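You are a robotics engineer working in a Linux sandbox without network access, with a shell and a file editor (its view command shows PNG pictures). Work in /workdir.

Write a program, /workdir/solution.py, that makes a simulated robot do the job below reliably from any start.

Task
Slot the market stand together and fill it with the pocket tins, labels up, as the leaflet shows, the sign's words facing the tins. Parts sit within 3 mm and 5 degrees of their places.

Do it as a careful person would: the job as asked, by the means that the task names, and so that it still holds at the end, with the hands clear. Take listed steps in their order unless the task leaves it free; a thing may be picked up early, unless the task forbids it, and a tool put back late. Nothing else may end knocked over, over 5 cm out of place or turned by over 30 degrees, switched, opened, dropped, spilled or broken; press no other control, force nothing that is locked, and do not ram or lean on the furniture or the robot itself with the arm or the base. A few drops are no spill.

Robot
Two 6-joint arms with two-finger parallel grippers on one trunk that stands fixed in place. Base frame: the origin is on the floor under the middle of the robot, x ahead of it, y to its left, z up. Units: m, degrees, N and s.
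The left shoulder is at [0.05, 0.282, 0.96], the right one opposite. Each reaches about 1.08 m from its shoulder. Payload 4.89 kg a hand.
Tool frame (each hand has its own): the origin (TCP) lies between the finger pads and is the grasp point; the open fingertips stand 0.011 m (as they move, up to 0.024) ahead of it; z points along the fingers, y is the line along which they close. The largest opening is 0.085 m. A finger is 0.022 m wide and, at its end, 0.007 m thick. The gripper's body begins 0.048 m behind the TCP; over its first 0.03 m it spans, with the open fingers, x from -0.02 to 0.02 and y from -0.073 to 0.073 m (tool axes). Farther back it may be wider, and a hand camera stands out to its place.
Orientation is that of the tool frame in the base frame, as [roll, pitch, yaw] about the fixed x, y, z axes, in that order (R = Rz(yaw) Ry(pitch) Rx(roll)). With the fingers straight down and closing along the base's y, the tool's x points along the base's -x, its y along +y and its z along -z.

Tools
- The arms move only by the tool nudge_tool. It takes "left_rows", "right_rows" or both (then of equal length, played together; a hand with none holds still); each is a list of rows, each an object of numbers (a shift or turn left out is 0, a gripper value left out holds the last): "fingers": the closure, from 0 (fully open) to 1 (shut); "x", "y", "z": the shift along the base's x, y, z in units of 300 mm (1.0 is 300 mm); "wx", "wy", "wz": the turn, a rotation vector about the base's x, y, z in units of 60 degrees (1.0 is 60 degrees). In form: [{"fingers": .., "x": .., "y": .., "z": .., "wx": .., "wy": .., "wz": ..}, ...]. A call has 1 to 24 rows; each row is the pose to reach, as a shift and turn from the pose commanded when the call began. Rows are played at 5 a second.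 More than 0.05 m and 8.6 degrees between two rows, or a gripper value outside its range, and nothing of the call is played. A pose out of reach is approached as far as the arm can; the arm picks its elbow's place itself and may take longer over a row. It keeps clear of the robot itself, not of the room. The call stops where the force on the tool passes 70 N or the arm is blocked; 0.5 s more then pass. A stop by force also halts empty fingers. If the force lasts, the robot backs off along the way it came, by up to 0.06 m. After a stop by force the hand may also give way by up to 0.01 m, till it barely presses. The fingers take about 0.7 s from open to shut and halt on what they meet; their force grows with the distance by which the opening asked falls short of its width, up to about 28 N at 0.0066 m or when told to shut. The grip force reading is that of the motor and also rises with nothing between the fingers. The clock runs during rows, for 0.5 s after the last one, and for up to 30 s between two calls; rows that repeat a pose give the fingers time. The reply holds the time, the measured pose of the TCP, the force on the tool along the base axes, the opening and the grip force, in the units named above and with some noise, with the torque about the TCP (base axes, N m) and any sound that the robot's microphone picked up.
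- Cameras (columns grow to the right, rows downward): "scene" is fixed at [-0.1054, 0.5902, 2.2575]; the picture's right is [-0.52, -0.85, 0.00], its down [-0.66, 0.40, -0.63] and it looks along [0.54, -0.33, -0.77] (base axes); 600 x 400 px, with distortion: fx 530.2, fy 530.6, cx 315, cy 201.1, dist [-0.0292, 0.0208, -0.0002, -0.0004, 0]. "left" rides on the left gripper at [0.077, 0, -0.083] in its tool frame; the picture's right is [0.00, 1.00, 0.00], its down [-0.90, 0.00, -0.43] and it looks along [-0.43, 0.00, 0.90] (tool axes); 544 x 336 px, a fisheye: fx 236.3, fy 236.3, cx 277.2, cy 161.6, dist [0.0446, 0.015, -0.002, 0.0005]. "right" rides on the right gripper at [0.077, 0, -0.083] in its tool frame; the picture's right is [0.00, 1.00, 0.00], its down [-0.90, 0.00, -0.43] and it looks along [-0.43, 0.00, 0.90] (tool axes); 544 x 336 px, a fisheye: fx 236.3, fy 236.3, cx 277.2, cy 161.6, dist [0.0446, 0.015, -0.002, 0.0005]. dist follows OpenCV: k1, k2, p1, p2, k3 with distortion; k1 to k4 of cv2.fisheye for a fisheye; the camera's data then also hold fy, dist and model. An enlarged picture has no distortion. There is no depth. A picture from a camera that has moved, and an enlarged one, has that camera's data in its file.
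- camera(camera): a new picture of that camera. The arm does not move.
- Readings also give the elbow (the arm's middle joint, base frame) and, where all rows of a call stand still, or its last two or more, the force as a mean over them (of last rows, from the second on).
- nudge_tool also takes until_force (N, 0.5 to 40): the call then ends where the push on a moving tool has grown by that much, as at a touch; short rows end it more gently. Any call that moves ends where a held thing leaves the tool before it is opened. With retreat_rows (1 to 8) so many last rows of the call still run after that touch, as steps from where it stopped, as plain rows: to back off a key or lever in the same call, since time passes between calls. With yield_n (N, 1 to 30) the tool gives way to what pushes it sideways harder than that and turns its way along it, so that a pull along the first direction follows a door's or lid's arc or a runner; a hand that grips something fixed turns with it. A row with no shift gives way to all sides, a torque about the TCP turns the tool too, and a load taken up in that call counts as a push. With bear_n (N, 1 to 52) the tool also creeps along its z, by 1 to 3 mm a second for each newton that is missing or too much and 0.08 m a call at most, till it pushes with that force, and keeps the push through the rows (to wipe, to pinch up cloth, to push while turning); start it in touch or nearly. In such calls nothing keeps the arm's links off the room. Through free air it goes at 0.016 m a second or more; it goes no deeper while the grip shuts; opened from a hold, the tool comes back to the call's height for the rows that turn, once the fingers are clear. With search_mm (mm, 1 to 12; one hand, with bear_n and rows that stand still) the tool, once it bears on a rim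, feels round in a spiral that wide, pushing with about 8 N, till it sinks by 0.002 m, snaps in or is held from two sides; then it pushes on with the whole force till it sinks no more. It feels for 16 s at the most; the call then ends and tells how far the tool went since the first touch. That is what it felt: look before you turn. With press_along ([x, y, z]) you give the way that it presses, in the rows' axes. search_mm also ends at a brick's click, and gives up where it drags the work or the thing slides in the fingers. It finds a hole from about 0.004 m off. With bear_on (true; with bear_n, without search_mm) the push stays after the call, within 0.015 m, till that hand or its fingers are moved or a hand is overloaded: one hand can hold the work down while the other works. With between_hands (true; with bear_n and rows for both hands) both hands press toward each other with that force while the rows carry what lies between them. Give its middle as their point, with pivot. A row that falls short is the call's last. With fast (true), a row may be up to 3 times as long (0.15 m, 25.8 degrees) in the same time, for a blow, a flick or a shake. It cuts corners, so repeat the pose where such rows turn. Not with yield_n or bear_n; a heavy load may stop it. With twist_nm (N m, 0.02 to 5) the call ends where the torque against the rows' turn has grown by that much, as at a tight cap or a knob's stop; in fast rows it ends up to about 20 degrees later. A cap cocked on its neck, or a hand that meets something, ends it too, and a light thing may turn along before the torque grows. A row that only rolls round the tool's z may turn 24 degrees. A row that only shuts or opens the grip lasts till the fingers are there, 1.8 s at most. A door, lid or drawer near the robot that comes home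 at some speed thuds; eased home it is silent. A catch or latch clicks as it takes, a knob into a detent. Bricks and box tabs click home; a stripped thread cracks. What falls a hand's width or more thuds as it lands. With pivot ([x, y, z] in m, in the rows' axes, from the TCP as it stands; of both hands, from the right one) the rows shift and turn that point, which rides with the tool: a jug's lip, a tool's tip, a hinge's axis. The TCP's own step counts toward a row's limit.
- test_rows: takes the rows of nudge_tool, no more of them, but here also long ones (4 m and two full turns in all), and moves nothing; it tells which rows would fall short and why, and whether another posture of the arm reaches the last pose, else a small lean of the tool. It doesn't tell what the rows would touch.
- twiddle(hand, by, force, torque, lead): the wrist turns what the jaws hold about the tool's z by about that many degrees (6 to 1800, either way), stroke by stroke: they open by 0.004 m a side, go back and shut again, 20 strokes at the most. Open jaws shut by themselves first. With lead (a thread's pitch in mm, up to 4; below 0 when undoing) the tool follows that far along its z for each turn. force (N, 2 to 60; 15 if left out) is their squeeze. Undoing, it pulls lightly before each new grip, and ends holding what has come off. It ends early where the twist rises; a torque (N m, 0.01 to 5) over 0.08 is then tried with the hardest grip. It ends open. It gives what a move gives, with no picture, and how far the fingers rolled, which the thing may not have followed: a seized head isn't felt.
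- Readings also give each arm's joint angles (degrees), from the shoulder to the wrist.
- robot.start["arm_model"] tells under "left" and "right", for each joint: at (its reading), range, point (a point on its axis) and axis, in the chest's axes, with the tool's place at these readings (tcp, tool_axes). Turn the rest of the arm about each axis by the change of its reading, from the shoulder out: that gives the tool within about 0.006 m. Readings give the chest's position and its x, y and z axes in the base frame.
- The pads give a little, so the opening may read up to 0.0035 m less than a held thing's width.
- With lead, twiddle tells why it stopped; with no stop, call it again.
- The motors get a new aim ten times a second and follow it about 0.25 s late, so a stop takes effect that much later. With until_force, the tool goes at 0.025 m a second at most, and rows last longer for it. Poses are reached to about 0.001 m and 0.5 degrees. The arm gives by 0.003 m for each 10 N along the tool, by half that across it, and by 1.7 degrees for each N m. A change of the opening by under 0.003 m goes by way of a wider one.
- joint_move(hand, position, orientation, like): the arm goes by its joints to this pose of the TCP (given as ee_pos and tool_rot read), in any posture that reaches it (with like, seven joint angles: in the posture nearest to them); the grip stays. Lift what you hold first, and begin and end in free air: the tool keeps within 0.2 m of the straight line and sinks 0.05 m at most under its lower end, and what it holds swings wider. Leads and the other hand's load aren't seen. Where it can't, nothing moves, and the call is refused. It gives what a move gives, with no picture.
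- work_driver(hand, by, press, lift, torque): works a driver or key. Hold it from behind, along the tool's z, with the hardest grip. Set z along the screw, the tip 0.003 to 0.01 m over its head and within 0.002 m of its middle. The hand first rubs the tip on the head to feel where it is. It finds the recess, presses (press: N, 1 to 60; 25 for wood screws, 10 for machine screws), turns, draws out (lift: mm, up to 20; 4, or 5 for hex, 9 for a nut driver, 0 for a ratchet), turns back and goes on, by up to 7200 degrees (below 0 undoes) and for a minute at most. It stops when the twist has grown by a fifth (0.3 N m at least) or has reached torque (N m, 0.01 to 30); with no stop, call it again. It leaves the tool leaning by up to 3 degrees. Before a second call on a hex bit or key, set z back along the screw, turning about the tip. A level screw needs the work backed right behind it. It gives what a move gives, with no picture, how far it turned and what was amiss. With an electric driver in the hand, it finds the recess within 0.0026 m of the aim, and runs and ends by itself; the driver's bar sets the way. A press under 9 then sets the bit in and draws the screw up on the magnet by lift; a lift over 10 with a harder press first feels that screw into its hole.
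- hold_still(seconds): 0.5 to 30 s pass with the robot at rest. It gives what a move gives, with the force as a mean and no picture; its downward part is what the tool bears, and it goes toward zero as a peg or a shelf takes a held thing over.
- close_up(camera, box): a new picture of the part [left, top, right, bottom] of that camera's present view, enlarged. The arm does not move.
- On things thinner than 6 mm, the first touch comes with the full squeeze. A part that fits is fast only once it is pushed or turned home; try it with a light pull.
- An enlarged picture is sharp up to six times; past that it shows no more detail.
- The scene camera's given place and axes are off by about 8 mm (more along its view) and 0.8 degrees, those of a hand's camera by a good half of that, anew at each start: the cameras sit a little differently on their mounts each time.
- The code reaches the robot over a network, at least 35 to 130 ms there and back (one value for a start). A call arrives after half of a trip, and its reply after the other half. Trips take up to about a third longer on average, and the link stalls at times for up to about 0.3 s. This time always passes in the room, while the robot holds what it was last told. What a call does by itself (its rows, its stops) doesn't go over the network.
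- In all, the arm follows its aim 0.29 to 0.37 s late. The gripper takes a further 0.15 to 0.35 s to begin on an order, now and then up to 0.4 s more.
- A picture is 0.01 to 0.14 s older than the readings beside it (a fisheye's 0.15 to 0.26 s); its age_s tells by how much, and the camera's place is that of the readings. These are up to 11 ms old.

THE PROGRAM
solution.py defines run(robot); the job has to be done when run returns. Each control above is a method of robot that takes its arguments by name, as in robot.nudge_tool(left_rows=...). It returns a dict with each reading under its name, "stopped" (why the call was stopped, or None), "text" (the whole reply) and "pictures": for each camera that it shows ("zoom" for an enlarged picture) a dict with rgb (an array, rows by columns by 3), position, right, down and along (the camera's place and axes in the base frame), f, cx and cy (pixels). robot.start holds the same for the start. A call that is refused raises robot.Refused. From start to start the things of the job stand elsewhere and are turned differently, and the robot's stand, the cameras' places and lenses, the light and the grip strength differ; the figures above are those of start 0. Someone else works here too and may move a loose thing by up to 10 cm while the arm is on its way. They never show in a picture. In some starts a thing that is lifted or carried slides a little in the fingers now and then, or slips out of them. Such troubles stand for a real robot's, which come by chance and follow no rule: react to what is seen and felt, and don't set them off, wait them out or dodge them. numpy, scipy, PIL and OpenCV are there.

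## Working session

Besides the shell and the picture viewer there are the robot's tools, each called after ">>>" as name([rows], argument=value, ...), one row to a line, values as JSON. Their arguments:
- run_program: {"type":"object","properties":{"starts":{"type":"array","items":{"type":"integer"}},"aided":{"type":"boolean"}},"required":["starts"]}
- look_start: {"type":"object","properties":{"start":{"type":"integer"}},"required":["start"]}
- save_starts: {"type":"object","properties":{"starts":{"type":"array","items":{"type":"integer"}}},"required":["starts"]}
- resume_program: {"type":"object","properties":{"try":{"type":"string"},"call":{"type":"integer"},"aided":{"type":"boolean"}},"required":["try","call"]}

Start 0 reads:
time_s: 0.0
left_ee_pos: [0.5598, 0.2509, 1.0618]
left_tool_rot: [-180.0, 0.0, -180.0]
left_force: [-0.3, 0.2, -0.2]
left_ft_torque: [0.02, 0.03, 0.03]
left_grip_width: 0.0853
left_grip_force: 0.1
left_joint angles: [4.0, 3.6, 0.0, 98.3, 101.9, 90.0, 4.0]
left_elbow: [0.087, 0.4085, 1.3828]
right_ee_pos: [0.5436, -0.2388, 0.9895]
right_tool_rot: [-180.0, 0.0, 180.0]
right_force: [0.2, 0.8, 0.2]
right_ft_torque: [0.02, 0.0, 0.01]
right_grip_width: 0.0849
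right_grip_force: 0.1
right_joint angles: [5.5, 5.1, 0.0, 107.7, 112.8, 90.0, 5.5]
right_elbow: [0.0929, -0.4097, 1.3827]
chest position: [0.0001, 0.0001, 0.96]
chest axes: [[1.0, -0.0004, 0.0], [0.0004, 1.0, 0.0], [0.0, 0.0, 1.0]]
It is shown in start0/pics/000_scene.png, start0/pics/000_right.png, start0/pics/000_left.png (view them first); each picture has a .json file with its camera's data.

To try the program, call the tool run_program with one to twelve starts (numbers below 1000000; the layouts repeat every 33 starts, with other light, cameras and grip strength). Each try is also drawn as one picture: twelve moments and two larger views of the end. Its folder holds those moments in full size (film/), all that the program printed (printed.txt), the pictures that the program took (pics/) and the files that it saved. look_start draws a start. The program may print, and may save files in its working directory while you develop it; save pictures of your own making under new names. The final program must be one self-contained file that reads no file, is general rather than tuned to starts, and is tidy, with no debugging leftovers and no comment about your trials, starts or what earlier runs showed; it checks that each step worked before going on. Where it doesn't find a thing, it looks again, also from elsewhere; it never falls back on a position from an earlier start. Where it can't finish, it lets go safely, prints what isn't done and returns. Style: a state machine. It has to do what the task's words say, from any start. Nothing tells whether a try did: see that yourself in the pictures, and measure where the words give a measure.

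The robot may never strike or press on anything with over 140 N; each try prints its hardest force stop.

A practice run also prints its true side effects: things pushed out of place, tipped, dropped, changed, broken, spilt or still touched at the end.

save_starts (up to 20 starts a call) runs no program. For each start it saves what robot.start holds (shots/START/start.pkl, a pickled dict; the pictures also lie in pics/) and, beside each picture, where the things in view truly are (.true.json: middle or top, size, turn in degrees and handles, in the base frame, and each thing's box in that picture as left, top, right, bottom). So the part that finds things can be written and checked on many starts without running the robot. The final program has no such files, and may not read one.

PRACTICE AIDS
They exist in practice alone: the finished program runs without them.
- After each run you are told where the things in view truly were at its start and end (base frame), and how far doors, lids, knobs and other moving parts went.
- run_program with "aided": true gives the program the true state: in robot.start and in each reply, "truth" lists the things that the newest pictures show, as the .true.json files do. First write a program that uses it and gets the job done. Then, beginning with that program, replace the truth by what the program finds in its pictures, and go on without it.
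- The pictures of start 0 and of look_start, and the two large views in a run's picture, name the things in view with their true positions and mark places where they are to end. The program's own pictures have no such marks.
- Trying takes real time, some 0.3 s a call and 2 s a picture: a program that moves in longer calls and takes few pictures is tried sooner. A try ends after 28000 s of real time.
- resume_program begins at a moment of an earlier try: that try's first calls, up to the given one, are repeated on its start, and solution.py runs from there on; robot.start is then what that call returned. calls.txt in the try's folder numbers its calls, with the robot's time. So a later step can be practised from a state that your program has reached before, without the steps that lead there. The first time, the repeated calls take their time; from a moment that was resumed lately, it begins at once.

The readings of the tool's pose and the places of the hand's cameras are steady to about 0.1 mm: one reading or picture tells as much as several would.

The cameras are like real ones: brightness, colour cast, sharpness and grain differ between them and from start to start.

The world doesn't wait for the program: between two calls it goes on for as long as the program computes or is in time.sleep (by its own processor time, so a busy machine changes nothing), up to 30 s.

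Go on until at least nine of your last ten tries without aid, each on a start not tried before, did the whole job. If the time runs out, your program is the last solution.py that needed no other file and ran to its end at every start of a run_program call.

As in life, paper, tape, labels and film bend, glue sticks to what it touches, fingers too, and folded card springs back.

```bash
cd /workdir; ls -laR . | head -50; cat start0/pics/*.json; nproc; free -g; python3 -c "import numpy, scipy, cv2, PIL; print(numpy.__version__, scipy.__version__, cv2.__version__, PIL.__version__)"; python3 --version
```

```text
.:
total 16
drwxr-xr-x  4 agent agent 4096 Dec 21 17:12 .
drwxr-xr-x 22 root  root  4096 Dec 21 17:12 ..
drwxr-xr-x  2 agent agent 4096 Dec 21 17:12 pics
drwxr-xr-x  3 agent agent 4096 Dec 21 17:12 start0

./pics:
total 8
drwxr-xr-x 2 agent agent 4096 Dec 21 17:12 .
drwxr-xr-x 4 agent agent 4096 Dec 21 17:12 ..

./start0:
total 12
drwxr-xr-x 3 agent agent 4096 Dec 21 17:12 .
drwxr-xr-x 4 agent agent 4096 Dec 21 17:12 ..
drwxr-xr-x 2 agent agent 4096 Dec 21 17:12 pics

./start0/pics:
total 888
drwxr-xr-x 2 agent agent   4096 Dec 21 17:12 .
drwxr-xr-x 3 agent agent   4096 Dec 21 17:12 ..
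-rw-r--r-- 1 agent agent    267 Jan  1  1970 000_left.json
-rw-r--r-- 1 agent agent 255670 Jan  1  1970 000_left.png
-rw-r--r-- 1 agent agent    271 Jan  1  1970 000_right.json
-rw-r--r-- 1 agent agent 262076 Jan  1  1970 000_right.png
-rw-r--r-- 1 agent agent    279 Jan  1  1970 000_scene.json
-rw-r--r-- 1 agent agent 365048 Jan  1  1970 000_scene.png
{"position": [0.4824, 0.2512, 1.1457], "right": [-0.0005, 1.0, -0.0002], "down": [0.9024, 0.0005, 0.4311], "along": [0.4311, 0.0, -0.9024], "f": 236.3, "cx": 277.2, "cy": 161.6, "fy": 236.3, "dist": [0.0446, 0.015, -0.002, 0.0005], "model": "fisheye", "age_s": 0.169}{"position": [0.4681, -0.2399, 1.0735], "right": [-0.0001, 1.0, 0.0004], "down": [0.9024, -0.0001, 0.4308], "along": [0.4308, 0.0004, -0.9024], "f": 236.3, "cx": 277.2, "cy": 161.6, "fy": 236.3, "dist": [0.0446, 0.015, -0.002, 0.0005], "model": "fisheye", "age_s": 0.218}{"position": [-0.1054, 0.5902, 2.2575], "right": [-0.5228, -0.8525, 0.0], "down": [-0.6599, 0.4047, -0.633], "along": [0.5396, -0.3309, -0.7741], "f": 530.2, "cx": 315.0, "cy": 201.1, "fy": 530.6, "dist": [-0.0292, 0.0208, -0.0002, -0.0004, 0], "model": "radial", "age_s": 0.041}2
               total        used        free      shared  buff/cache   available
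Mem:               3           0           3           0           0           3
Swap:              0           0           0
2.3.5 1.16.1 4.12.0 12.3.0
Python 3.13.15
```

View /workdir/start0/pics/000_scene.png

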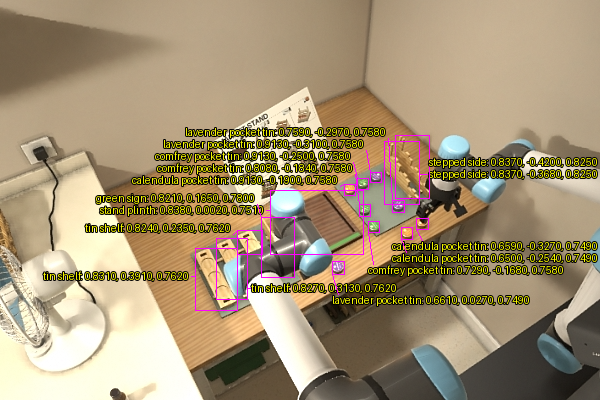

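View /workdir/start0/pics/000_left.png

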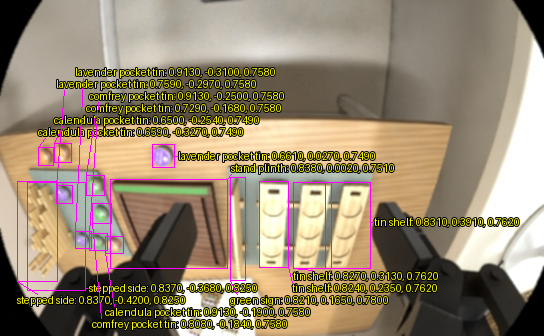

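View /workdir/start0/pics/000_right.png

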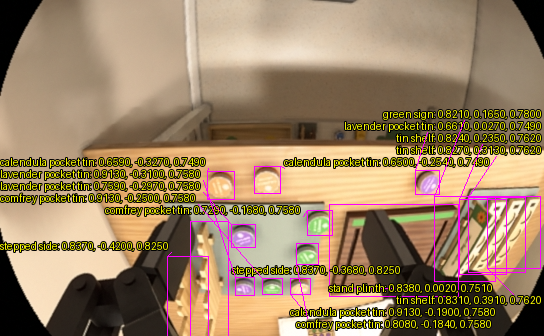

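>>> save_starts(starts=[0,1,2,3,4,5,6,7,8,9,10,11,12,13,14,15,16,17,18,19])

```text
shots/0: start.pkl, pics/000_scene.true.json, pics/000_right.true.json, pics/000_left.true.json
shots/1: start.pkl, pics/000_scene.true.json, pics/000_right.true.json, pics/000_left.true.json
shots/2: start.pkl, pics/000_scene.true.json, pics/000_right.true.json, pics/000_left.true.json
shots/3: start.pkl, pics/000_scene.true.json, pics/000_right.true.json, pics/000_left.true.json
shots/4: start.pkl, pics/000_scene.true.json, pics/000_right.true.json, pics/000_left.true.json
shots/5: start.pkl, pics/000_scene.true.json, pics/000_right.true.json, pics/000_left.true.json
shots/6: start.pkl, pics/000_scene.true.json, pics/000_right.true.json, pics/000_left.true.json
shots/7: start.pkl, pics/000_scene.true.json, pics/000_right.true.json, pics/000_left.true.json
shots/8: start.pkl, pics/000_scene.true.json, pics/000_right.true.json, pics/000_left.true.json
shots/9: start.pkl, pics/000_scene.true.json, pics/000_right.true.json, pics/000_left.true.json
shots/10: start.pkl, pics/000_scene.true.json, pics/000_right.true.json, pics/000_left.true.json
shots/11: start.pkl, pics/000_scene.true.json, pics/000_right.true.json, pics/000_left.true.json
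shots/12: start.pkl, pics/000_scene.true.json, pics/000_right.true.json, pics/000_left.true.json
shots/13: start.pkl, pics/000_scene.true.json, pics/000_right.true.json, pics/000_left.true.json
shots/14: start.pkl, pics/000_scene.true.json, pics/000_right.true.json, pics/000_left.true.json
shots/15: start.pkl, pics/000_scene.true.json, pics/000_right.true.json, pics/000_left.true.json
shots/16: start.pkl, pics/000_scene.true.json, pics/000_right.true.json, pics/000_left.true.json
shots/17: start.pkl, pics/000_scene.true.json, pics/000_right.true.json, pics/000_left.true.json
shots/18: start.pkl, pics/000_scene.true.json, pics/000_right.true.json, pics/000_left.true.json
shots/19: start.pkl, pics/000_scene.true.json, pics/000_right.true.json, pics/000_left.true.json
```

>>> look_start(start=1)

```text
time_s: 0.0
left_ee_pos: [0.6638, 0.292, 1.0513]
left_tool_rot: [180.0, 0.0, -180.0]
left_force: [0.0, 0.1, -0.6]
left_ft_torque: [0.0, -0.02, -0.05]
left_grip_width: 0.0854
left_grip_force: 0.0
left_joint angles: [-0.6, 16.1, 0.0, 85.0, 101.0, 90.0, -0.6]
left_elbow: [0.1781, 0.4147, 1.3673]
right_ee_pos: [0.5939, -0.3179, 1.075]
right_tool_rot: [-180.0, 0.0, 179.9]
right_force: [-0.9, -0.3, 0.3]
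right_ft_torque: [0.01, -0.03, 0.04]
right_grip_width: 0.0854
right_grip_force: 0.0
right_joint angles: [-3.4, 5.5, 0.0, 94.2, 99.7, 90.0, -3.4]
right_elbow: [0.1025, -0.4142, 1.3828]
chest position: [0.0, 0.0002, 0.9599]
chest axes: [[1.0, -0.0004, 0.0], [0.0004, 1.0, 0.0], [0.0, 0.0, 1.0]]
pictures: runs/002_start1/pics/000_scene.png, runs/002_start1/pics/000_right.png, runs/002_start1/pics/000_left.png
```

```bash
cd /workdir; ls shots/0 shots/0/pics; cat shots/0/pics/000_scene.true.json; echo; python3 -c "
import pickle
d=pickle.load(open('shots/0/start.pkl','rb'))
for k,v in d.items():
    if k=='pictures':
        for c,p in v.items(): print(c,{a:(b.shape if hasattr(b,'shape') else b) for a,b in p.items()})
    else: print(k, v)
"
```

```text
shots/0:
pics
start.pkl

shots/0/pics:
000_left.json
000_left.png
000_left.true.json
000_right.json
000_right.png
000_right.true.json
000_scene.json
000_scene.png
000_scene.true.json
{"time_s": 0.0, "things": [{"name": "stand plinth", "centre": [0.838, 0.002, 0.751], "size": [0.236, 0.236, 0.022], "yaw": -90.0, "tilt": 0, "foot_top_z": [0.74, 0.762], "box": [270, 190, 363, 254]}, {"name": "stepped side", "centre": [0.837, -0.368, 0.825], "size": [0.009, 0.198, 0.152], "yaw": -90.0, "tilt": 0, "foot_top_z": [0.749, 0.901], "box": [384, 141, 419, 204]}, {"name": "stepped side", "centre": [0.837, -0.42, 0.825], "size": [0.009, 0.198, 0.152], "yaw": -90.0, "tilt": 0, "foot_top_z": [0.749, 0.901], "box": [395, 135, 429, 198]}, {"name": "tin shelf", "centre": [0.831, 0.391, 0.762], "size": [0.228, 0.052, 0.011], "yaw": -2.0, "tilt": 0, "foot_top_z": [0.757, 0.768], "box": [195, 248, 237, 310]}, {"name": "calendula pocket tin", "centre": [0.659, -0.327, 0.749], "size": [0.04, 0.04, 0.019], "yaw": 8.0, "tilt": 0, "foot_top_z": [0.74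, 0.759], "box": [416, 218, 428, 229]}, {"name": "calendula pocket tin", "centre": [0.65, -0.254, 0.749], "size": [0.04, 0.04, 0.019], "yaw": -79.0, "tilt": 0, "foot_top_z": [0.74, 0.759], "box": [401, 227, 412, 239]}, {"name": "calendula pocket tin", "centre": [0.913, -0.19, 0.758], "size": [0.04, 0.04, 0.019], "yaw": -16.0, "tilt": 0, "foot_top_z": [0.749, 0.768], "box": [344, 184, 355, 195]}, {"name": "tin shelf", "centre": [0.827, 0.313, 0.762], "size": [0.228, 0.052, 0.011], "yaw": -2.0, "tilt": 0, "foot_top_z": [0.757, 0.768], "box": [216, 238, 247, 299]}, {"name": "comfrey pocket tin", "centre": [0.729, -0.168, 0.758], "size": [0.04, 0.04, 0.019], "yaw": 1.0, "tilt": 0, "foot_top_z": [0.749, 0.768], "box": [368, 221, 379, 232]}, {"name": "comfrey pocket tin", "centre": [0.808, -0.184, 0.758], "size": [0.04, 0.04, 0.019], "yaw": 25.0, "tilt": 0, "foot_top_z": [0.749, 0.768], "box": [359, 204, 370, 216]}, {"name": "comfrey pocket tin", "centre": [0.913, -0.25, 0.758], "size": [0.04, 0.04, 0.019], "yaw": 84.0, "tilt": 0, "foot_top_z": [0.749, 0.768], "box": [357, 178, 368, 189]}, {"name": "tin shelf", "centre": [0.824, 0.235, 0.762], "size": [0.228, 0.052, 0.011], "yaw": -2.0, "tilt": 0, "foot_top_z": [0.757, 0.768], "box": [237, 230, 262, 254]}, {"name": "lavender pocket tin", "centre": [0.661, 0.027, 0.749], "size": [0.04, 0.04, 0.019], "yaw": -20.0, "tilt": 0, "foot_top_z": [0.74, 0.759], "box": [332, 261, 344, 274]}, {"name": "lavender pocket tin", "centre": [0.759, -0.297, 0.758], "size": [0.04, 0.04, 0.019], "yaw": 113.0, "tilt": 0, "foot_top_z": [0.749, 0.768], "box": [392, 200, 404, 212]}, {"name": "lavender pocket tin", "centre": [0.913, -0.31, 0.758], "size": [0.04, 0.04, 0.019], "yaw": -176.0, "tilt": 0, "foot_top_z": [0.749, 0.768], "box": [370, 172, 381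, 182]}, {"name": "green sign", "centre": [0.821, 0.165, 0.78], "size": [0.228, 0.006, 0.062], "yaw": -2.0, "tilt": 0, "foot_top_z": [0.749, 0.811], "box": [261, 217, 294, 277]}]}
stopped None
text time_s: 0.0
left_ee_pos: [0.5598, 0.2509, 1.0618]
left_tool_rot: [-180.0, 0.0, -180.0]
left_force: [-0.3, 0.2, -0.2]
left_ft_torque: [0.02, 0.03, 0.03]
left_grip_width: 0.0853
left_grip_force: 0.1
left_joint angles: [4.0, 3.6, 0.0, 98.3, 101.9, 90.0, 4.0]
left_elbow: [0.087, 0.4085, 1.3828]
right_ee_pos: [0.5436, -0.2388, 0.9895]
right_tool_rot: [-180.0, 0.0, 180.0]
right_force: [0.2, 0.8, 0.2]
right_ft_torque: [0.02, 0.0, 0.01]
right_grip_width: 0.0849
right_grip_force: 0.1
right_joint angles: [5.5, 5.1, 0.0, 107.7, 112.8, 90.0, 5.5]
right_elbow: [0.0929, -0.4097, 1.3827]
chest position: [0.0001, 0.0001, 0.96]
chest axes: [[1.0, -0.0004, 0.0], [0.0004, 1.0, 0.0], [0.0, 0.0, 1.0]]
time_s 0.0
left_ee_pos [0.5598, 0.2509, 1.0618]
left_tool_rot [-180.0, 0.0, -180.0]
left_force [-0.3, 0.2, -0.2]
left_ft_torque [0.02, 0.03, 0.03]
left_grip_width 0.0853
left_grip_force 0.1
left_joint angles [4.0, 3.6, 0.0, 98.3, 101.9, 90.0, 4.0]
left_elbow [0.087, 0.4085, 1.3828]
right_ee_pos [0.5436, -0.2388, 0.9895]
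right_tool_rot [-180.0, 0.0, 180.0]
right_force [0.2, 0.8, 0.2]
right_ft_torque [0.02, 0.0, 0.01]
right_grip_width 0.0849
right_grip_force 0.1
right_joint angles [5.5, 5.1, 0.0, 107.7, 112.8, 90.0, 5.5]
right_elbow [0.0929, -0.4097, 1.3827]
chest position [0.0001, 0.0001, 0.96]
chest axes [[1.0, -0.0004, 0.0], [0.0004, 1.0, 0.0], [0.0, 0.0, 1.0]]
scene {'position': (3,), 'right': (3,), 'down': (3,), 'along': (3,), 'f': 530.2, 'cx': 315.0, 'cy': 201.1, 'fy': 530.6, 'dist': (5,), 'model': 'radial', 'age_s': 0.041, 'rgb': (400, 600, 3)}
right {'position': (3,), 'right': (3,), 'down': (3,), 'along': (3,), 'f': 236.3, 'cx': 277.2, 'cy': 161.6, 'fy': 236.3, 'dist': (4,), 'model': 'fisheye', 'age_s': 0.218, 'rgb': (336, 544, 3)}
left {'position': (3,), 'right': (3,), 'down': (3,), 'along': (3,), 'f': 236.3, 'cx': 277.2, 'cy': 161.6, 'fy': 236.3, 'dist': (4,), 'model': 'fisheye', 'age_s': 0.169, 'rgb': (336, 544, 3)}
arm_model {'left': {'at': [3.96, 3.58, 0.0, 98.27, 101.87, 89.98, 3.95], 'range': [[-170.0, 170.0], [-95.0, 112.0], [0.0, 0.0], [2.0, 164.0], [-66.0, 273.0], [-170.0, 170.0], [-175.0, 175.0]], 'point': [[0.06, 0.42, 0.0], [0.0505, 0.2823, 0.0], [0.0505, 0.2823, 0.0], [0.086, 0.4112, 0.4242], [0.4687, 0.3847, 0.3437], [0.46, 0.258, 0.3437], [0.5598, 0.2511, 0.2437]], 'axis': [[0.0, 0.0, -1.0], [0.069, 0.9976, 0.0], [0.0, 0.0, 0.0], [0.069, 0.9976, 0.0], [-0.069, -0.9976, 0.0], [0.9976, -0.069, 0.0003], [-0.0003, 0.0004, 1.0]], 'slides': [False, False, False, False, False, False, False], 'tcp': [0.5598, 0.251, 0.1016], 'tool_axes': [[-1.0, 0.0001, -0.0003], [0.0001, 1.0, -0.0004], [0.0003, -0.0004, -1.0]]}, 'right': {'at': [5.52, 5.05, 0.0, 107.71, 112.76, 90.0, 5.55], 'range': [[-170.0, 170.0], [-95.0, 112.0], [0.0, 0.0], [2.0, 164.0], [-66.0, 273.0], [-170.0, 170.0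], [-175.0, 175.0]], 'point': [[0.06, -0.42, 0.0], [0.0467, -0.2826, 0.0], [0.0467, -0.2826, 0.0], [0.0966, -0.4094, 0.4233], [0.4564, -0.3746, 0.2717], [0.4442, -0.2482, 0.2717], [0.5437, -0.2386, 0.1717]], 'axis': [[0.0, 0.0, 1.0], [-0.0962, 0.9954, 0.0], [0.0, 0.0, 0.0], [-0.0962, 0.9954, 0.0], [0.0962, -0.9954, 0.0], [-0.9954, -0.0962, 0.0], [0.0, 0.0, -1.0]], 'slides': [False, False, False, False, False, False, False], 'tcp': [0.5437, -0.2386, 0.0297], 'tool_axes': [[-1.0, 0.0005, 0.0], [0.0005, 1.0, 0.0], [0.0, 0.0, -1.0]]}}
```

View /workdir/shots/0/pics/000_scene.png

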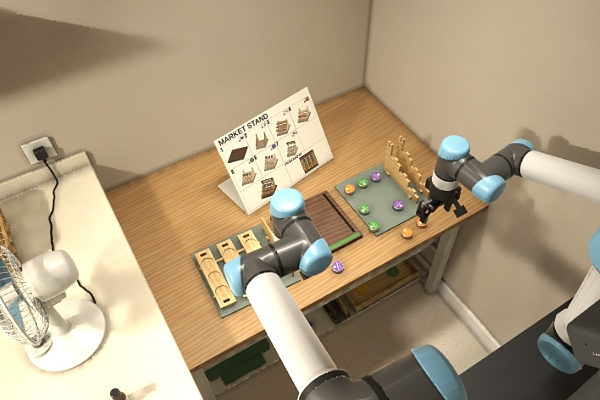

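View /workdir/runs/002_start1/pics/000_scene.png

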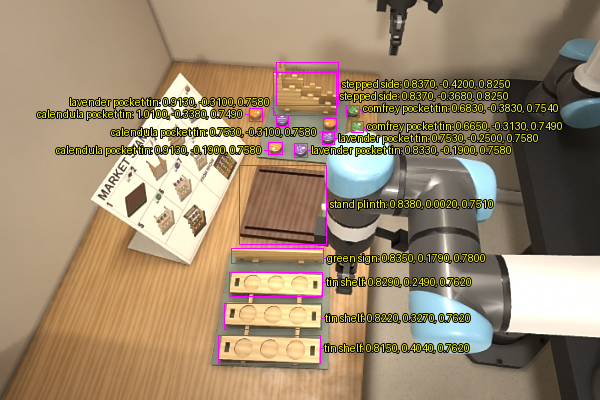

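>>> save_starts(starts=[20,21,22,23,24,25,26,27,28,29,30,31,32,33,34,35,36,37,38,39])

```text
shots/20: start.pkl, pics/000_scene.true.json, pics/000_right.true.json, pics/000_left.true.json
shots/21: start.pkl, pics/000_scene.true.json, pics/000_right.true.json, pics/000_left.true.json
shots/22: start.pkl, pics/000_scene.true.json, pics/000_right.true.json, pics/000_left.true.json
shots/23: start.pkl, pics/000_scene.true.json, pics/000_right.true.json, pics/000_left.true.json
shots/24: start.pkl, pics/000_scene.true.json, pics/000_right.true.json, pics/000_left.true.json
shots/25: start.pkl, pics/000_scene.true.json, pics/000_right.true.json, pics/000_left.true.json
shots/26: start.pkl, pics/000_scene.true.json, pics/000_right.true.json, pics/000_left.true.json
shots/27: start.pkl, pics/000_scene.true.json, pics/000_right.true.json, pics/000_left.true.json
shots/28: start.pkl, pics/000_scene.true.json, pics/000_right.true.json, pics/000_left.true.json
shots/29: start.pkl, pics/000_scene.true.json, pics/000_right.true.json, pics/000_left.true.json
shots/30: start.pkl, pics/000_scene.true.json, pics/000_right.true.json, pics/000_left.true.json
shots/31: start.pkl, pics/000_scene.true.json, pics/000_right.true.json, pics/000_left.true.json
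shots/32: start.pkl, pics/000_scene.true.json, pics/000_right.true.json, pics/000_left.true.json
shots/33: start.pkl, pics/000_scene.true.json, pics/000_right.true.json, pics/000_left.true.json
shots/34: start.pkl, pics/000_scene.true.json, pics/000_right.true.json, pics/000_left.true.json
shots/35: start.pkl, pics/000_scene.true.json, pics/000_right.true.json, pics/000_left.true.json
shots/36: start.pkl, pics/000_scene.true.json, pics/000_right.true.json, pics/000_left.true.json
shots/37: start.pkl, pics/000_scene.true.json, pics/000_right.true.json, pics/000_left.true.json
shots/38: start.pkl, pics/000_scene.true.json, pics/000_right.true.json, pics/000_left.true.json
shots/39: start.pkl, pics/000_scene.true.json, pics/000_right.true.json, pics/000_left.true.json
```

```bash
cd /workdir; cat > tab.py <<'E'
import json,glob,pickle
for s in range(40):
    T={}
    for c in ['scene','left','right']:
        for t in json.load(open(f'shots/{s}/pics/000_{c}.true.json'))['things']:
            T[(t['name'],tuple(t['centre']))]=t
    d=pickle.load(open(f'shots/{s}/start.pkl','rb'))
    print('==',s,len(T),'cam',d['pictures']['scene']['position'],d['pictures']['scene']['f'],d['pictures']['left']['f'],d['pictures']['right']['f'], d['left_ee_pos'],d['right_ee_pos'])
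    for k in sorted(T):
        t=T[k]
        if 'tin' in t['name'].split()[-1]: continue
        print('   ',t['name'],t['centre'],t['size'],t['yaw'],t['tilt'])
    print('    tins',[(t['name'][:3],*t['centre'],t['tilt']) for k,t in sorted(T.items()) if t['name'].endswith('tin')])
E
python3 tab.py | head -130
```

```text
== 0 16 cam [-0.1054  0.5902  2.2575] 530.2 236.3 236.3 [0.5598, 0.2509, 1.0618] [0.5436, -0.2388, 0.9895]
    green sign [0.821, 0.165, 0.78] [0.228, 0.006, 0.062] -2.0 0
    stand plinth [0.838, 0.002, 0.751] [0.236, 0.236, 0.022] -90.0 0
    stepped side [0.837, -0.42, 0.825] [0.009, 0.198, 0.152] -90.0 0
    stepped side [0.837, -0.368, 0.825] [0.009, 0.198, 0.152] -90.0 0
    tin shelf [0.824, 0.235, 0.762] [0.228, 0.052, 0.011] -2.0 0
    tin shelf [0.827, 0.313, 0.762] [0.228, 0.052, 0.011] -2.0 0
    tin shelf [0.831, 0.391, 0.762] [0.228, 0.052, 0.011] -2.0 0
    tins [('cal', 0.65, -0.254, 0.749, 0), ('cal', 0.659, -0.327, 0.749, 0), ('cal', 0.913, -0.19, 0.758, 0), ('com', 0.729, -0.168, 0.758, 0), ('com', 0.808, -0.184, 0.758, 0), ('com', 0.913, -0.25, 0.758, 0), ('lav', 0.661, 0.027, 0.749, 0), ('lav', 0.759, -0.297, 0.758, 0), ('lav', 0.913, -0.31, 0.758, 0)]
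== 1 16 cam [0.6821 0.5734 1.6745] 378.7 236.3 236.3 [0.6638, 0.292, 1.0513] [0.5939, -0.3179, 1.075]
    green sign [0.835, 0.179, 0.78] [0.228, 0.006, 0.062] 5.0 0
    stand plinth [0.838, 0.002, 0.751] [0.236, 0.236, 0.022] -90.0 0
    stepped side [0.837, -0.42, 0.825] [0.009, 0.198, 0.152] -90.0 0
    stepped side [0.837, -0.368, 0.825] [0.009, 0.198, 0.152] -90.0 0
    tin shelf [0.815, 0.404, 0.762] [0.228, 0.052, 0.011] 5.0 0
    tin shelf [0.822, 0.327, 0.762] [0.228, 0.052, 0.011] 5.0 0
    tin shelf [0.829, 0.249, 0.762] [0.228, 0.052, 0.011] 5.0 0
    tins [('cal', 0.753, -0.31, 0.758, 0), ('cal', 0.913, -0.19, 0.758, 0), ('cal', 1.01, -0.338, 0.749, 0), ('com', 0.665, -0.313, 0.749, 0), ('com', 0.683, -0.383, 0.754, 17), ('com', 0.685, -0.195, 0.755, 18), ('lav', 0.753, -0.25, 0.758, 0), ('lav', 0.833, -0.19, 0.758, 0), ('lav', 0.913, -0.31, 0.758, 0)]
== 2 16 cam [0.6156 0.512  1.6871] 359.3 236.3 236.3 [0.5955, 0.2462, 1.0234] [0.6134, -0.3333, 1.0403]
    green sign [0.817, 0.183, 0.78] [0.228, 0.006, 0.062] 0.0 0
    stand plinth [0.838, 0.002, 0.751] [0.236, 0.236, 0.022] -90.0 0
    stepped side [0.84, -0.422, 0.825] [0.009, 0.198, 0.152] -90.0 0
    stepped side [0.84, -0.37, 0.825] [0.009, 0.198, 0.152] -90.0 0
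    tin shelf [0.817, 0.253, 0.762] [0.228, 0.052, 0.011] 0.0 0
    tin shelf [0.817, 0.331, 0.762] [0.228, 0.052, 0.011] 0.0 0
    tin shelf [0.817, 0.409, 0.762] [0.228, 0.052, 0.011] 0.0 0
    tins [('cal', 0.653, -0.406, 0.749, 0), ('cal', 0.743, -0.269, 0.758, 0), ('cal', 0.917, -0.192, 0.758, 0), ('com', 0.644, -0.082, 0.749, 0), ('com', 0.836, -0.312, 0.758, 0), ('com', 0.917, -0.252, 0.758, 0), ('lav', 0.647, -0.256, 0.749, 0), ('lav', 0.666, 0.0, 0.749, 0), ('lav', 0.832, -0.221, 0.758, 0)]
== 3 16 cam [ 0.509  -0.2788  1.7822] 400.5 236.3 236.3 [0.6884, 0.349, 0.9931] [0.5329, -0.174, 1.0657]
    green sign [0.836, 0.177, 0.78] [0.228, 0.006, 0.062] 8.0 0
    stand plinth [0.838, 0.002, 0.751] [0.236, 0.236, 0.022] -90.0 0
    stepped side [0.837, -0.409, 0.825] [0.009, 0.198, 0.152] -90.0 0
    stepped side [0.837, -0.357, 0.825] [0.009, 0.198, 0.152] -90.0 0
    tin shelf [0.807, 0.401, 0.762] [0.228, 0.052, 0.011] 8.0 0
    tin shelf [0.817, 0.324, 0.762] [0.228, 0.052, 0.011] 8.0 0
    tin shelf [0.827, 0.246, 0.762] [0.228, 0.052, 0.011] 8.0 0
    tins [('cal', 0.658, -0.23, 0.749, 0), ('cal', 0.767, -0.298, 0.758, 0), ('cal', 0.913, -0.179, 0.758, 0), ('com', 0.67, 0.004, 0.749, 0), ('com', 0.681, -0.124, 0.749, 0), ('com', 0.913, -0.239, 0.758, 0), ('lav', 0.657, -0.342, 0.749, 0), ('lav', 0.765, -0.208, 0.758, 0), ('lav', 0.913, -0.299, 0.758, 0)]
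== 4 16 cam [0.5735 0.6699 1.4347] 416.3 236.3 236.3 [0.604, 0.1391, 0.9836] [0.5508, -0.3556, 1.0258]
    green sign [0.813, 0.11, 0.78] [0.228, 0.006, 0.062] -3.0 0
    stand plinth [0.838, -0.048, 0.751] [0.236, 0.236, 0.022] -90.0 0
    stepped side [0.837, -0.47, 0.825] [0.009, 0.198, 0.152] -90.0 0
    stepped side [0.837, -0.418, 0.825] [0.009, 0.198, 0.152] -90.0 0
    tin shelf [0.816, 0.18, 0.762] [0.228, 0.052, 0.011] -3.0 0
    tin shelf [0.82, 0.258, 0.762] [0.228, 0.052, 0.011] -3.0 0
    tin shelf [0.824, 0.336, 0.762] [0.228, 0.052, 0.011] -3.0 0
    tins [('cal', 0.659, -0.035, 0.749, 0), ('cal', 0.713, -0.373, 0.758, 0), ('cal', 0.913, -0.24, 0.758, 0), ('com', 0.753, -0.24, 0.758, 0), ('com', 0.833, -0.36, 0.758, 0), ('com', 1.011, -0.361, 0.749, 0), ('lav', 0.661, -0.242, 0.749, 0), ('lav', 0.673, -0.136, 0.749, 0), ('lav', 0.833, -0.24, 0.758, 0)]
== 5 16 cam [ 0.5953 -0.1944  1.6253] 440.4 236.3 236.3 [0.3916, 0.5952, 1.0582] [0.5599, 0.0164, 1.0727]
    green sign [0.527, 0.623, 0.78] [0.228, 0.006, 0.062] 44.0 0
    stand plinth [0.662, 0.523, 0.751] [0.236, 0.236, 0.022] -45.0 0
    stepped side [0.923, 0.261, 0.825] [0.009, 0.198, 0.152] -45.0 0
    stepped side [0.96, 0.224, 0.825] [0.009, 0.198, 0.152] -45.0 0
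    tin shelf [0.369, 0.785, 0.762] [0.228, 0.052, 0.011] 44.0 0
    tin shelf [0.423, 0.729, 0.762] [0.228, 0.052, 0.011] 44.0 0
    tin shelf [0.478, 0.673, 0.762] [0.228, 0.052, 0.011] 44.0 0
    tins [('cal', 0.601, 0.335, 0.749, 0), ('cal', 0.822, 0.243, 0.758, 0), ('cal', 0.837, 0.342, 0.758, 0), ('com', 0.682, 0.294, 0.756, 23), ('com', 0.704, 0.216, 0.749, 0), ('com', 0.795, 0.167, 0.754, 15), ('lav', 0.78, 0.285, 0.758, 0), ('lav', 0.794, 0.384, 0.758, 0), ('lav', 0.936, 0.356, 0.758, 0)]
== 6 16 cam [0.4981 0.7482 1.4244] 417.4 236.3 236.3 [0.5356, 0.1652, 0.9866] [0.6434, -0.3619, 1.0854]
    green sign [0.815, 0.185, 0.78] [0.228, 0.006, 0.062] -2.0 0
    stand plinth [0.838, 0.002, 0.751] [0.236, 0.236, 0.022] -90.0 0
    stepped side [0.822, -0.417, 0.825] [0.009, 0.198, 0.152] -92.0 0
    stepped side [0.823, -0.365, 0.825] [0.009, 0.198, 0.152] -92.0 0
    tin shelf [0.817, 0.255, 0.762] [0.228, 0.052, 0.011] -2.0 0
    tin shelf [0.82, 0.333, 0.762] [0.228, 0.052, 0.011] -2.0 0
    tin shelf [0.823, 0.411, 0.762] [0.228, 0.052, 0.011] -2.0 0
    tins [('cal', 0.727, -0.243, 0.758, 0), ('cal', 0.823, -0.247, 0.758, 0), ('cal', 0.904, -0.189, 0.758, 0), ('com', 0.67, -0.311, 0.754, 16), ('com', 0.821, -0.307, 0.758, 0), ('com', 0.903, -0.249, 0.758, 0), ('lav', 0.673, -0.173, 0.754, 16), ('lav', 0.77, -0.179, 0.758, 0), ('lav', 0.901, -0.309, 0.758, 0)]
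== 7 16 cam [0.1411 0.875  2.2297] 530.2 236.3 236.3 [0.622, 0.1966, 1.0891] [0.5093, -0.3132, 1.0385]
    green sign [0.833, 0.13, 0.78] [0.228, 0.006, 0.062] 0.0 0
    stand plinth [0.838, -0.048, 0.751] [0.236, 0.236, 0.022] -90.0 0
    stepped side [0.837, -0.47, 0.825] [0.009, 0.198, 0.152] -90.0 0
    stepped side [0.837, -0.418, 0.825] [0.009, 0.198, 0.152] -90.0 0
    tin shelf [0.833, 0.2, 0.762] [0.228, 0.052, 0.011] 0.0 0
    tin shelf [0.833, 0.278, 0.762] [0.228, 0.052, 0.011] 0.0 0
    tin shelf [0.833, 0.356, 0.762] [0.228, 0.052, 0.011] 0.0 0
    tins [('cal', 0.639, -0.344, 0.749, 0), ('cal', 0.664, -0.18, 0.749, 0), ('cal', 0.752, -0.34, 0.758, 0), ('com', 0.793, -0.22, 0.758, 0), ('com', 0.833, -0.36, 0.758, 0), ('com', 0.913, -0.3, 0.758, 0), ('lav', 0.654, -0.258, 0.749, 0), ('lav', 0.693, -0.437, 0.757, 27), ('lav', 1.01, -0.404, 0.749, 0)]
== 8 16 cam [0.6146 0.6767 1.4717] 409.8 236.3 236.3 [0.5864, 0.1971, 0.9908] [0.7169, -0.3621, 1.0064]
    green sign [0.861, 0.136, 0.78] [0.228, 0.006, 0.062] -4.0 0
    stand plinth [0.888, -0.048, 0.751] [0.236, 0.236, 0.022] -90.0 0
    stepped side [0.887, -0.47, 0.825] [0.009, 0.198, 0.152] -90.0 0
    stepped side [0.887, -0.418, 0.825] [0.009, 0.198, 0.152] -90.0 0
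    tin shelf [0.867, 0.206, 0.762] [0.228, 0.052, 0.011] -4.0 0
    tin shelf [0.872, 0.283, 0.762] [0.228, 0.052, 0.011] -4.0 0
    tin shelf [0.878, 0.361, 0.762] [0.228, 0.052, 0.011] -4.0 0
    tins [('cal', 0.69, -0.331, 0.749, 0), ('cal', 0.706, -0.168, 0.749, 0), ('cal', 0.883, -0.3, 0.758, 0), ('com', 0.694, 0.007, 0.749, 0), ('com', 0.806, -0.2, 0.756, 23), ('com', 0.883, -0.36, 0.758, 0), ('lav', 0.736, -0.259, 0.755, 19), ('lav', 0.803, -0.341, 0.758, 0), ('lav', 0.869, -0.238, 0.758, 0)]
== 9 16 cam [-0.0265  1.2182  1.8109] 530.2 236.3 236.3 [0.648, 0.2389, 1.0834] [0.553, -0.292, 1.0686]
    green sign [0.835, 0.187, 0.78] [0.228, 0.006, 0.062] 8.0 0
    stand plinth [0.838, 0.002, 0.751] [0.236, 0.236, 0.022] -90.0 0
    stepped side [0.837, -0.42, 0.825] [0.009, 0.198, 0.152] -90.0 0
    stepped side [0.837, -0.368, 0.825] [0.009, 0.198, 0.152] -90.0 0
    tin shelf [0.804, 0.411, 0.762] [0.228, 0.052, 0.011] 8.0 0
    tin shelf [0.814, 0.333, 0.762] [0.228, 0.052, 0.011] 8.0 0
    tin shelf [0.825, 0.256, 0.762] [0.228, 0.052, 0.011] 8.0 0
    tins [('cal', 0.65, -0.004, 0.749, 0), ('cal', 0.689, -0.355, 0.756, 22), ('cal', 0.913, -0.19, 0.758, 0), ('com', 0.651, -0.274, 0.749, 0), ('com', 0.716, -0.16, 0.758, 0), ('com', 0.913, -0.25, 0.758, 0), ('lav', 0.753, -0.25, 0.758, 0), ('lav', 0.784, -0.173, 0.758, 0), ('lav', 0.913, -0.31, 0.758, 0)]
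== 10 16 cam [0.5972 0.6931 1.4909] 439.2 236.3 236.3 [0.6137, 0.135, 1.035] [0.6771, -0.4258, 1.0752]
    green sign [0.884, 0.124, 0.78] [0.228, 0.006, 0.062] 4.0 0
    stand plinth [0.888, -0.048, 0.751] [0.236, 0.236, 0.022] -90.0 0
    stepped side [0.887, -0.47, 0.825] [0.009, 0.198, 0.152] -90.0 0
    stepped side [0.887, -0.418, 0.825] [0.009, 0.198, 0.152] -90.0 0
    tin shelf [0.867, 0.35, 0.762] [0.228, 0.052, 0.011] 4.0 0
    tin shelf [0.873, 0.272, 0.762] [0.228, 0.052, 0.011] 4.0 0
    tin shelf [0.878, 0.194, 0.762] [0.228, 0.052, 0.011] 4.0 0
    tins [('cal', 0.718, 0.007, 0.749, 0), ('cal', 0.731, -0.235, 0.754, 16), ('cal', 0.883, -0.3, 0.758, 0), ('com', 0.724, -0.164, 0.749, 0), ('com', 0.822, -0.341, 0.758, 0), ('com', 0.963, -0.3, 0.758, 0), ('lav', 0.71, -0.3, 0.749, 0), ('lav', 0.827, -0.213, 0.758, 0), ('lav', 0.963, -0.36, 0.758, 0)]
== 11 16 cam [-0.3827  1.6603  1.6908] 530.2 236.3 236.3 [0.678, 0.1972, 1.0094] [0.6709, -0.3312, 0.9848]
    green sign [0.835, 0.114, 0.78] [0.228, 0.006, 0.062] 1.0 0
    stand plinth [0.838, -0.048, 0.751] [0.236, 0.236, 0.022] -90.0 0
    stepped side [0.837, -0.47, 0.825] [0.009, 0.198, 0.152] -90.0 0
    stepped side [0.837, -0.418, 0.825] [0.009, 0.198, 0.152] -90.0 0
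    tin shelf [0.833, 0.34, 0.762] [0.228, 0.052, 0.011] 1.0 0
    tin shelf [0.834, 0.262, 0.762] [0.228, 0.052, 0.011] 1.0 0
    tin shelf [0.835, 0.184, 0.762] [0.228, 0.052, 0.011] 1.0 0
    tins [('cal', 0.647, -0.144, 0.749, 0), ('cal', 0.651, -0.406, 0.749, 0), ('cal', 0.833, -0.3, 0.758, 0), ('com', 0.644, 0.012, 0.749, 0), ('com', 0.648, -0.302, 0.749, 0), ('com', 0.913, -0.3, 0.758, 0), ('lav', 0.651, -0.065, 0.749, 0), ('lav', 0.743, -0.218, 0.758, 0), ('lav', 0.833, -0.24, 0.758, 0)]
== 12 16 cam [0.7195 0.7217 1.4327] 404.1 236.3 236.3 [0.5569, 0.2206, 1.0757] [0.6563, -0.4126, 0.9835]
    green sign [0.86, 0.129, 0.78] [0.228, 0.006, 0.062] -2.0 0
    stand plinth [0.888, -0.048, 0.751] [0.236, 0.236, 0.022] -90.0 0
    stepped side [0.89, -0.462, 0.825] [0.009, 0.198, 0.152] -93.0 0
    stepped side [0.893, -0.41, 0.825] [0.009, 0.198, 0.152] -93.0 0
    tin shelf [0.863, 0.199, 0.762] [0.228, 0.052, 0.011] -2.0 0
    tin shelf [0.866, 0.277, 0.762] [0.228, 0.052, 0.011] -2.0 0
    tin shelf [0.869, 0.355, 0.762] [0.228, 0.052, 0.011] -2.0 0
    tins [('cal', 0.798, -0.298, 0.758, 0), ('cal', 0.894, -0.292, 0.758, 0), ('cal', 0.977, -0.236, 0.758, 0), ('com', 0.718, 0.04, 0.749, 0), ('com', 0.891, -0.352, 0.758, 0), ('com', 0.974, -0.296, 0.758, 0), ('lav', 0.717, -0.152, 0.749, 0), ('lav', 0.857, -0.216, 0.758, 0), ('lav', 0.971, -0.356, 0.758, 0)]
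== 13 16 cam [0.2869 0.6778 1.9344] 530.2 236.3 236.3 [0.6688, 0.281, 0.9884] [0.5186, -0.2125, 1.0798]
    green sign [0.826, 0.169, 0.78] [0.228, 0.006, 0.062] 6.0 0
    stand plinth [0.838, 0.002, 0.751] [0.236, 0.236, 0.022] -90.0 0
    stepped side [0.837, -0.42, 0.825] [0.009, 0.198, 0.152] -90.0 0
    stepped side [0.837, -0.368, 0.825] [0.009, 0.198, 0.152] -90.0 0
    tin shelf [0.804, 0.394, 0.762] [0.228, 0.052, 0.011] 6.0 0
    tin shelf [0.811, 0.317, 0.762] [0.228, 0.052, 0.011] 6.0 0
    tin shelf [0.819, 0.239, 0.762] [0.228, 0.052, 0.011] 6.0 0
    tins [('cal', 0.714, -0.263, 0.758, 0), ('cal', 0.772, -0.246, 0.758, 0), ('cal', 0.913, -0.19, 0.758, 0), ('com', 0.652, -0.257, 0.749, 0), ('com', 0.686, -0.368, 0.755, 19), ('com', 0.727, -0.168, 0.758, 0), ('lav', 0.651, -0.141, 0.749, 0), ('lav', 0.664, -0.034, 0.749, 0), ('lav', 0.826, -0.167, 0.758, 0)]
== 14 16 cam [0.9581 0.0899 1.5579] 381.5 236.3 236.3 [0.6005, -0.0776, 0.9918] [0.2049, -0.7877, 1.029]
    green sign [0.738, -0.435, 0.78] [0.228, 0.006, 0.062] -44.0 0
    stand plinth [0.629, -0.556, 0.751] [0.236, 0.236, 0.022] -135.0 0
    stepped side [0.327, -0.861, 0.825] [0.009, 0.198, 0.152] -135.0 0Traceback (most recent call last):
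  File "/workdir/tab.py", line 13, in <module>
    print('    tins',[(t['name'][:3],*t['centre'],t['tilt']) for k,t in sorted(T.items()) if t['name'].endswith('tin')])
    ~~~~~^^^^^^^^^^^^^^^^^^^^^^^^^^^^^^^^^^^^^^^^^^^^^^^^^^^^^^^^^^^^^^^^^^^^^^^^^^^^^^^^^^^^^^^^^^^^^^^^^^^^^^^^^^^^^^^
BrokenPipeError: [Errno 32] Broken pipe
```

```bash
cd /workdir; cat > tab2.py <<'E'
import json,glob,pickle,numpy as np
np.set_printoptions(precision=3,suppress=True,linewidth=200)
for s in range(40):
    T={}
    for c in ['scene','left','right']:
        for t in json.load(open(f'shots/{s}/pics/000_{c}.true.json'))['things']:
            T[(t['name'],tuple(t['centre']))]=t
    d=pickle.load(open(f'shots/{s}/start.pkl','rb'))
    P=[t for t in T.values() if t['name']=='stand plinth'][0]
    a=np.radians(P['yaw']+90);R=np.array([[np.cos(a),np.sin(a)],[-np.sin(a),np.cos(a)]])
    f=lambda t:(R@(np.array(t['centre'][:2])-P['centre'][:2])*1000).round().astype(int).tolist()
    S=[t for t in T.values() if t['name']=='stepped side']; G=[t for t in T.values() if t['name']=='green sign']
    tins=[t for t in T.values() if t['name'].endswith('tin')]
    print(s,len(T),P['centre'],P['yaw']+90,'side',f(S[0]),S[0]['yaw']-P['yaw'],'sign',f(G[0]),G[0]['yaw']-P['yaw']-90,'tilts',[t['tilt'] for t in tins if t['tilt']], 'x',min(f(t)[0] for t in tins),max(f(t)[0] for t in tins),'y',min(f(t)[1] for t in tins),max(f(t)[1] for t in tins))
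E
python3 tab2.py
python3 - <<'E'
from PIL import Image
W=Image.new('RGB',(1800,1200))
for i,s in enumerate([2,3,4,5,8,11,14,20,25]):
    W.paste(Image.open(f'/workdir/shots/{s}/pics/000_scene.png'),(600*(i%3),400*(i//3)))
W.save('/workdir/pics/m1.png')
E
```

```text
0 16 [0.838, 0.002, 0.751] 0.0 side [-1, -370] 0.0 sign [-17, 163] -2.0 tilts [] x -188 75 y -329 25
1 16 [0.838, 0.002, 0.751] 0.0 side [-1, -370] 0.0 sign [-3, 177] 5.0 tilts [17, 18] x -173 172 y -385 -192
2 16 [0.838, 0.002, 0.751] 0.0 side [2, -372] 0.0 sign [-21, 181] 0.0 tilts [] x -194 79 y -408 -2
3 16 [0.838, 0.002, 0.751] 0.0 side [-1, -359] 0.0 sign [-2, 175] 8.0 tilts [] x -181 75 y -344 2
4 16 [0.838, -0.048, 0.751] 0.0 side [-1, -370] 0.0 sign [-25, 158] -3.0 tilts [] x -179 173 y -325 13
5 16 [0.662, 0.523, 0.751] 45.0 side [-1, -370] 0.0 sign [-25, 166] -1.0 tilts [15, 23] x -187 76 y -346 -90
6 16 [0.838, 0.002, 0.751] 0.0 side [-15, -367] -2.0 sign [-23, 183] -2.0 tilts [16, 16] x -168 66 y -313 -175
7 16 [0.838, -0.048, 0.751] 0.0 side [-1, -370] 0.0 sign [-5, 178] 0.0 tilts [27] x -199 172 y -389 -132
8 16 [0.888, -0.048, 0.751] 0.0 side [-1, -370] 0.0 sign [-27, 184] -4.0 tilts [23, 19] x -198 -5 y -312 55
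9 16 [0.838, 0.002, 0.751] 0.0 side [-1, -370] 0.0 sign [-3, 185] 8.0 tilts [22] x -188 75 y -357 -6
10 16 [0.888, -0.048, 0.751] 0.0 side [-1, -370] 0.0 sign [-4, 172] 4.0 tilts [16] x -178 75 y -312 55
11 16 [0.838, -0.048, 0.751] 0.0 side [-1, -370] 0.0 sign [-3, 162] 1.0 tilts [] x -194 75 y -358 60
12 16 [0.888, -0.048, 0.751] 0.0 side [5, -362] -3.0 sign [-28, 177] -2.0 tilts [] x -171 89 y -308 88
13 16 [0.838, 0.002, 0.751] 0.0 side [-1, -370] 0.0 sign [-12, 167] 6.0 tilts [19] x -187 75 y -370 -36
14 16 [0.629, -0.556, 0.751] -45.0 side [2, -377] 0.0 sign [-8, 163] 1.0 tilts [16] x -187 78 y -343 -161
15 16 [0.888, -0.048, 0.751] 0.0 side [-1, -370] 0.0 sign [12, 182] 8.0 tilts [] x -176 75 y -312 -2
16 16 [0.838, -0.048, 0.751] 0.0 side [-1, -370] 0.0 sign [-6, 184] 4.0 tilts [22] x -183 169 y -336 10
17 16 [0.665, -0.52, 0.751] -45.0 side [-1, -371] 0.0 sign [-20, 180] 3.0 tilts [] x -189 75 y -337 61
18 16 [0.838, 0.002, 0.751] 0.0 side [-1, -370] 0.0 sign [-32, 184] -7.0 tilts [] x -183 75 y -387 102
19 16 [0.838, 0.002, 0.751] 0.0 side [-1, -370] 0.0 sign [-16, 167] 4.0 tilts [25] x -186 75 y -372 1
20 16 [0.838, -0.048, 0.751] 0.0 side [-1, -370] 0.0 sign [-6, 170] 3.0 tilts [] x -190 75 y -281 77
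21 16 [0.838, -0.048, 0.751] 0.0 side [-1, -370] 0.0 sign [-34, 162] -4.0 tilts [] x -195 176 y -280 -37
22 16 [0.838, 0.002, 0.751] 0.0 side [-1, -370] 0.0 sign [6, 182] 4.0 tilts [] x -188 75 y -477 47
23 16 [0.838, 0.002, 0.751] 0.0 side [-1, -370] 0.0 sign [-35, 181] -5.0 tilts [] x -194 75 y -510 -21
24 16 [0.888, 0.002, 0.751] 0.0 side [-1, -370] 0.0 sign [-9, 174] 7.0 tilts [24] x -195 75 y -375 -144
25 16 [0.838, 0.002, 0.751] 0.0 side [-1, -370] 0.0 sign [-19, 182] -4.0 tilts [24] x -190 75 y -341 25
26 16 [0.838, 0.002, 0.751] 0.0 side [-1, -370] 0.0 sign [-7, 166] -2.0 tilts [] x -193 175 y -357 -55
27 16 [0.888, 0.002, 0.751] 0.0 side [-1, -370] 0.0 sign [-17, 180] 4.0 tilts [24] x -197 75 y -391 41
28 16 [0.888, 0.002, 0.751] 0.0 side [-18, -378] -7.0 sign [-14, 159] -3.0 tilts [17, 14, 26] x -181 81 y -368 53
29 16 [0.838, 0.002, 0.751] 0.0 side [-1, -370] 0.0 sign [-5, 185] 8.0 tilts [] x -179 174 y -334 -3
30 16 [0.665, -0.52, 0.751] -45.0 side [-1, -371] 0.0 sign [-22, 175] -1.0 tilts [] x -188 76 y -322 -94
31 16 [0.838, 0.002, 0.751] 0.0 side [-1, -370] 0.0 sign [-1, 178] 7.0 tilts [24] x -193 75 y -340 -187
32 16 [0.888, -0.048, 0.751] 0.0 side [10, -360] 2.0 sign [-13, 182] 0.0 tilts [] x -179 84 y -299 -52
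33 16 [0.838, 0.002, 0.751] 0.0 side [-1, -370] 0.0 sign [-17, 163] -2.0 tilts [] x -188 75 y -329 25
34 16 [0.838, 0.002, 0.751] 0.0 side [-1, -370] 0.0 sign [-3, 177] 5.0 tilts [17, 18] x -173 172 y -385 -192
35 16 [0.838, 0.002, 0.751] 0.0 side [2, -372] 0.0 sign [-21, 181] 0.0 tilts [] x -194 79 y -408 -2
36 16 [0.838, 0.002, 0.751] 0.0 side [-1, -359] 0.0 sign [-2, 175] 8.0 tilts [] x -181 75 y -344 2
37 16 [0.838, -0.048, 0.751] 0.0 side [-1, -370] 0.0 sign [-25, 158] -3.0 tilts [] x -179 173 y -325 12
38 16 [0.662, 0.523, 0.751] 45.0 side [-1, -370] 0.0 sign [-25, 166] -1.0 tilts [15, 23] x -187 76 y -346 -90
39 16 [0.838, 0.002, 0.751] 0.0 side [-15, -367] -2.0 sign [-23, 183] -2.0 tilts [16, 16] x -168 66 y -313 -175
```

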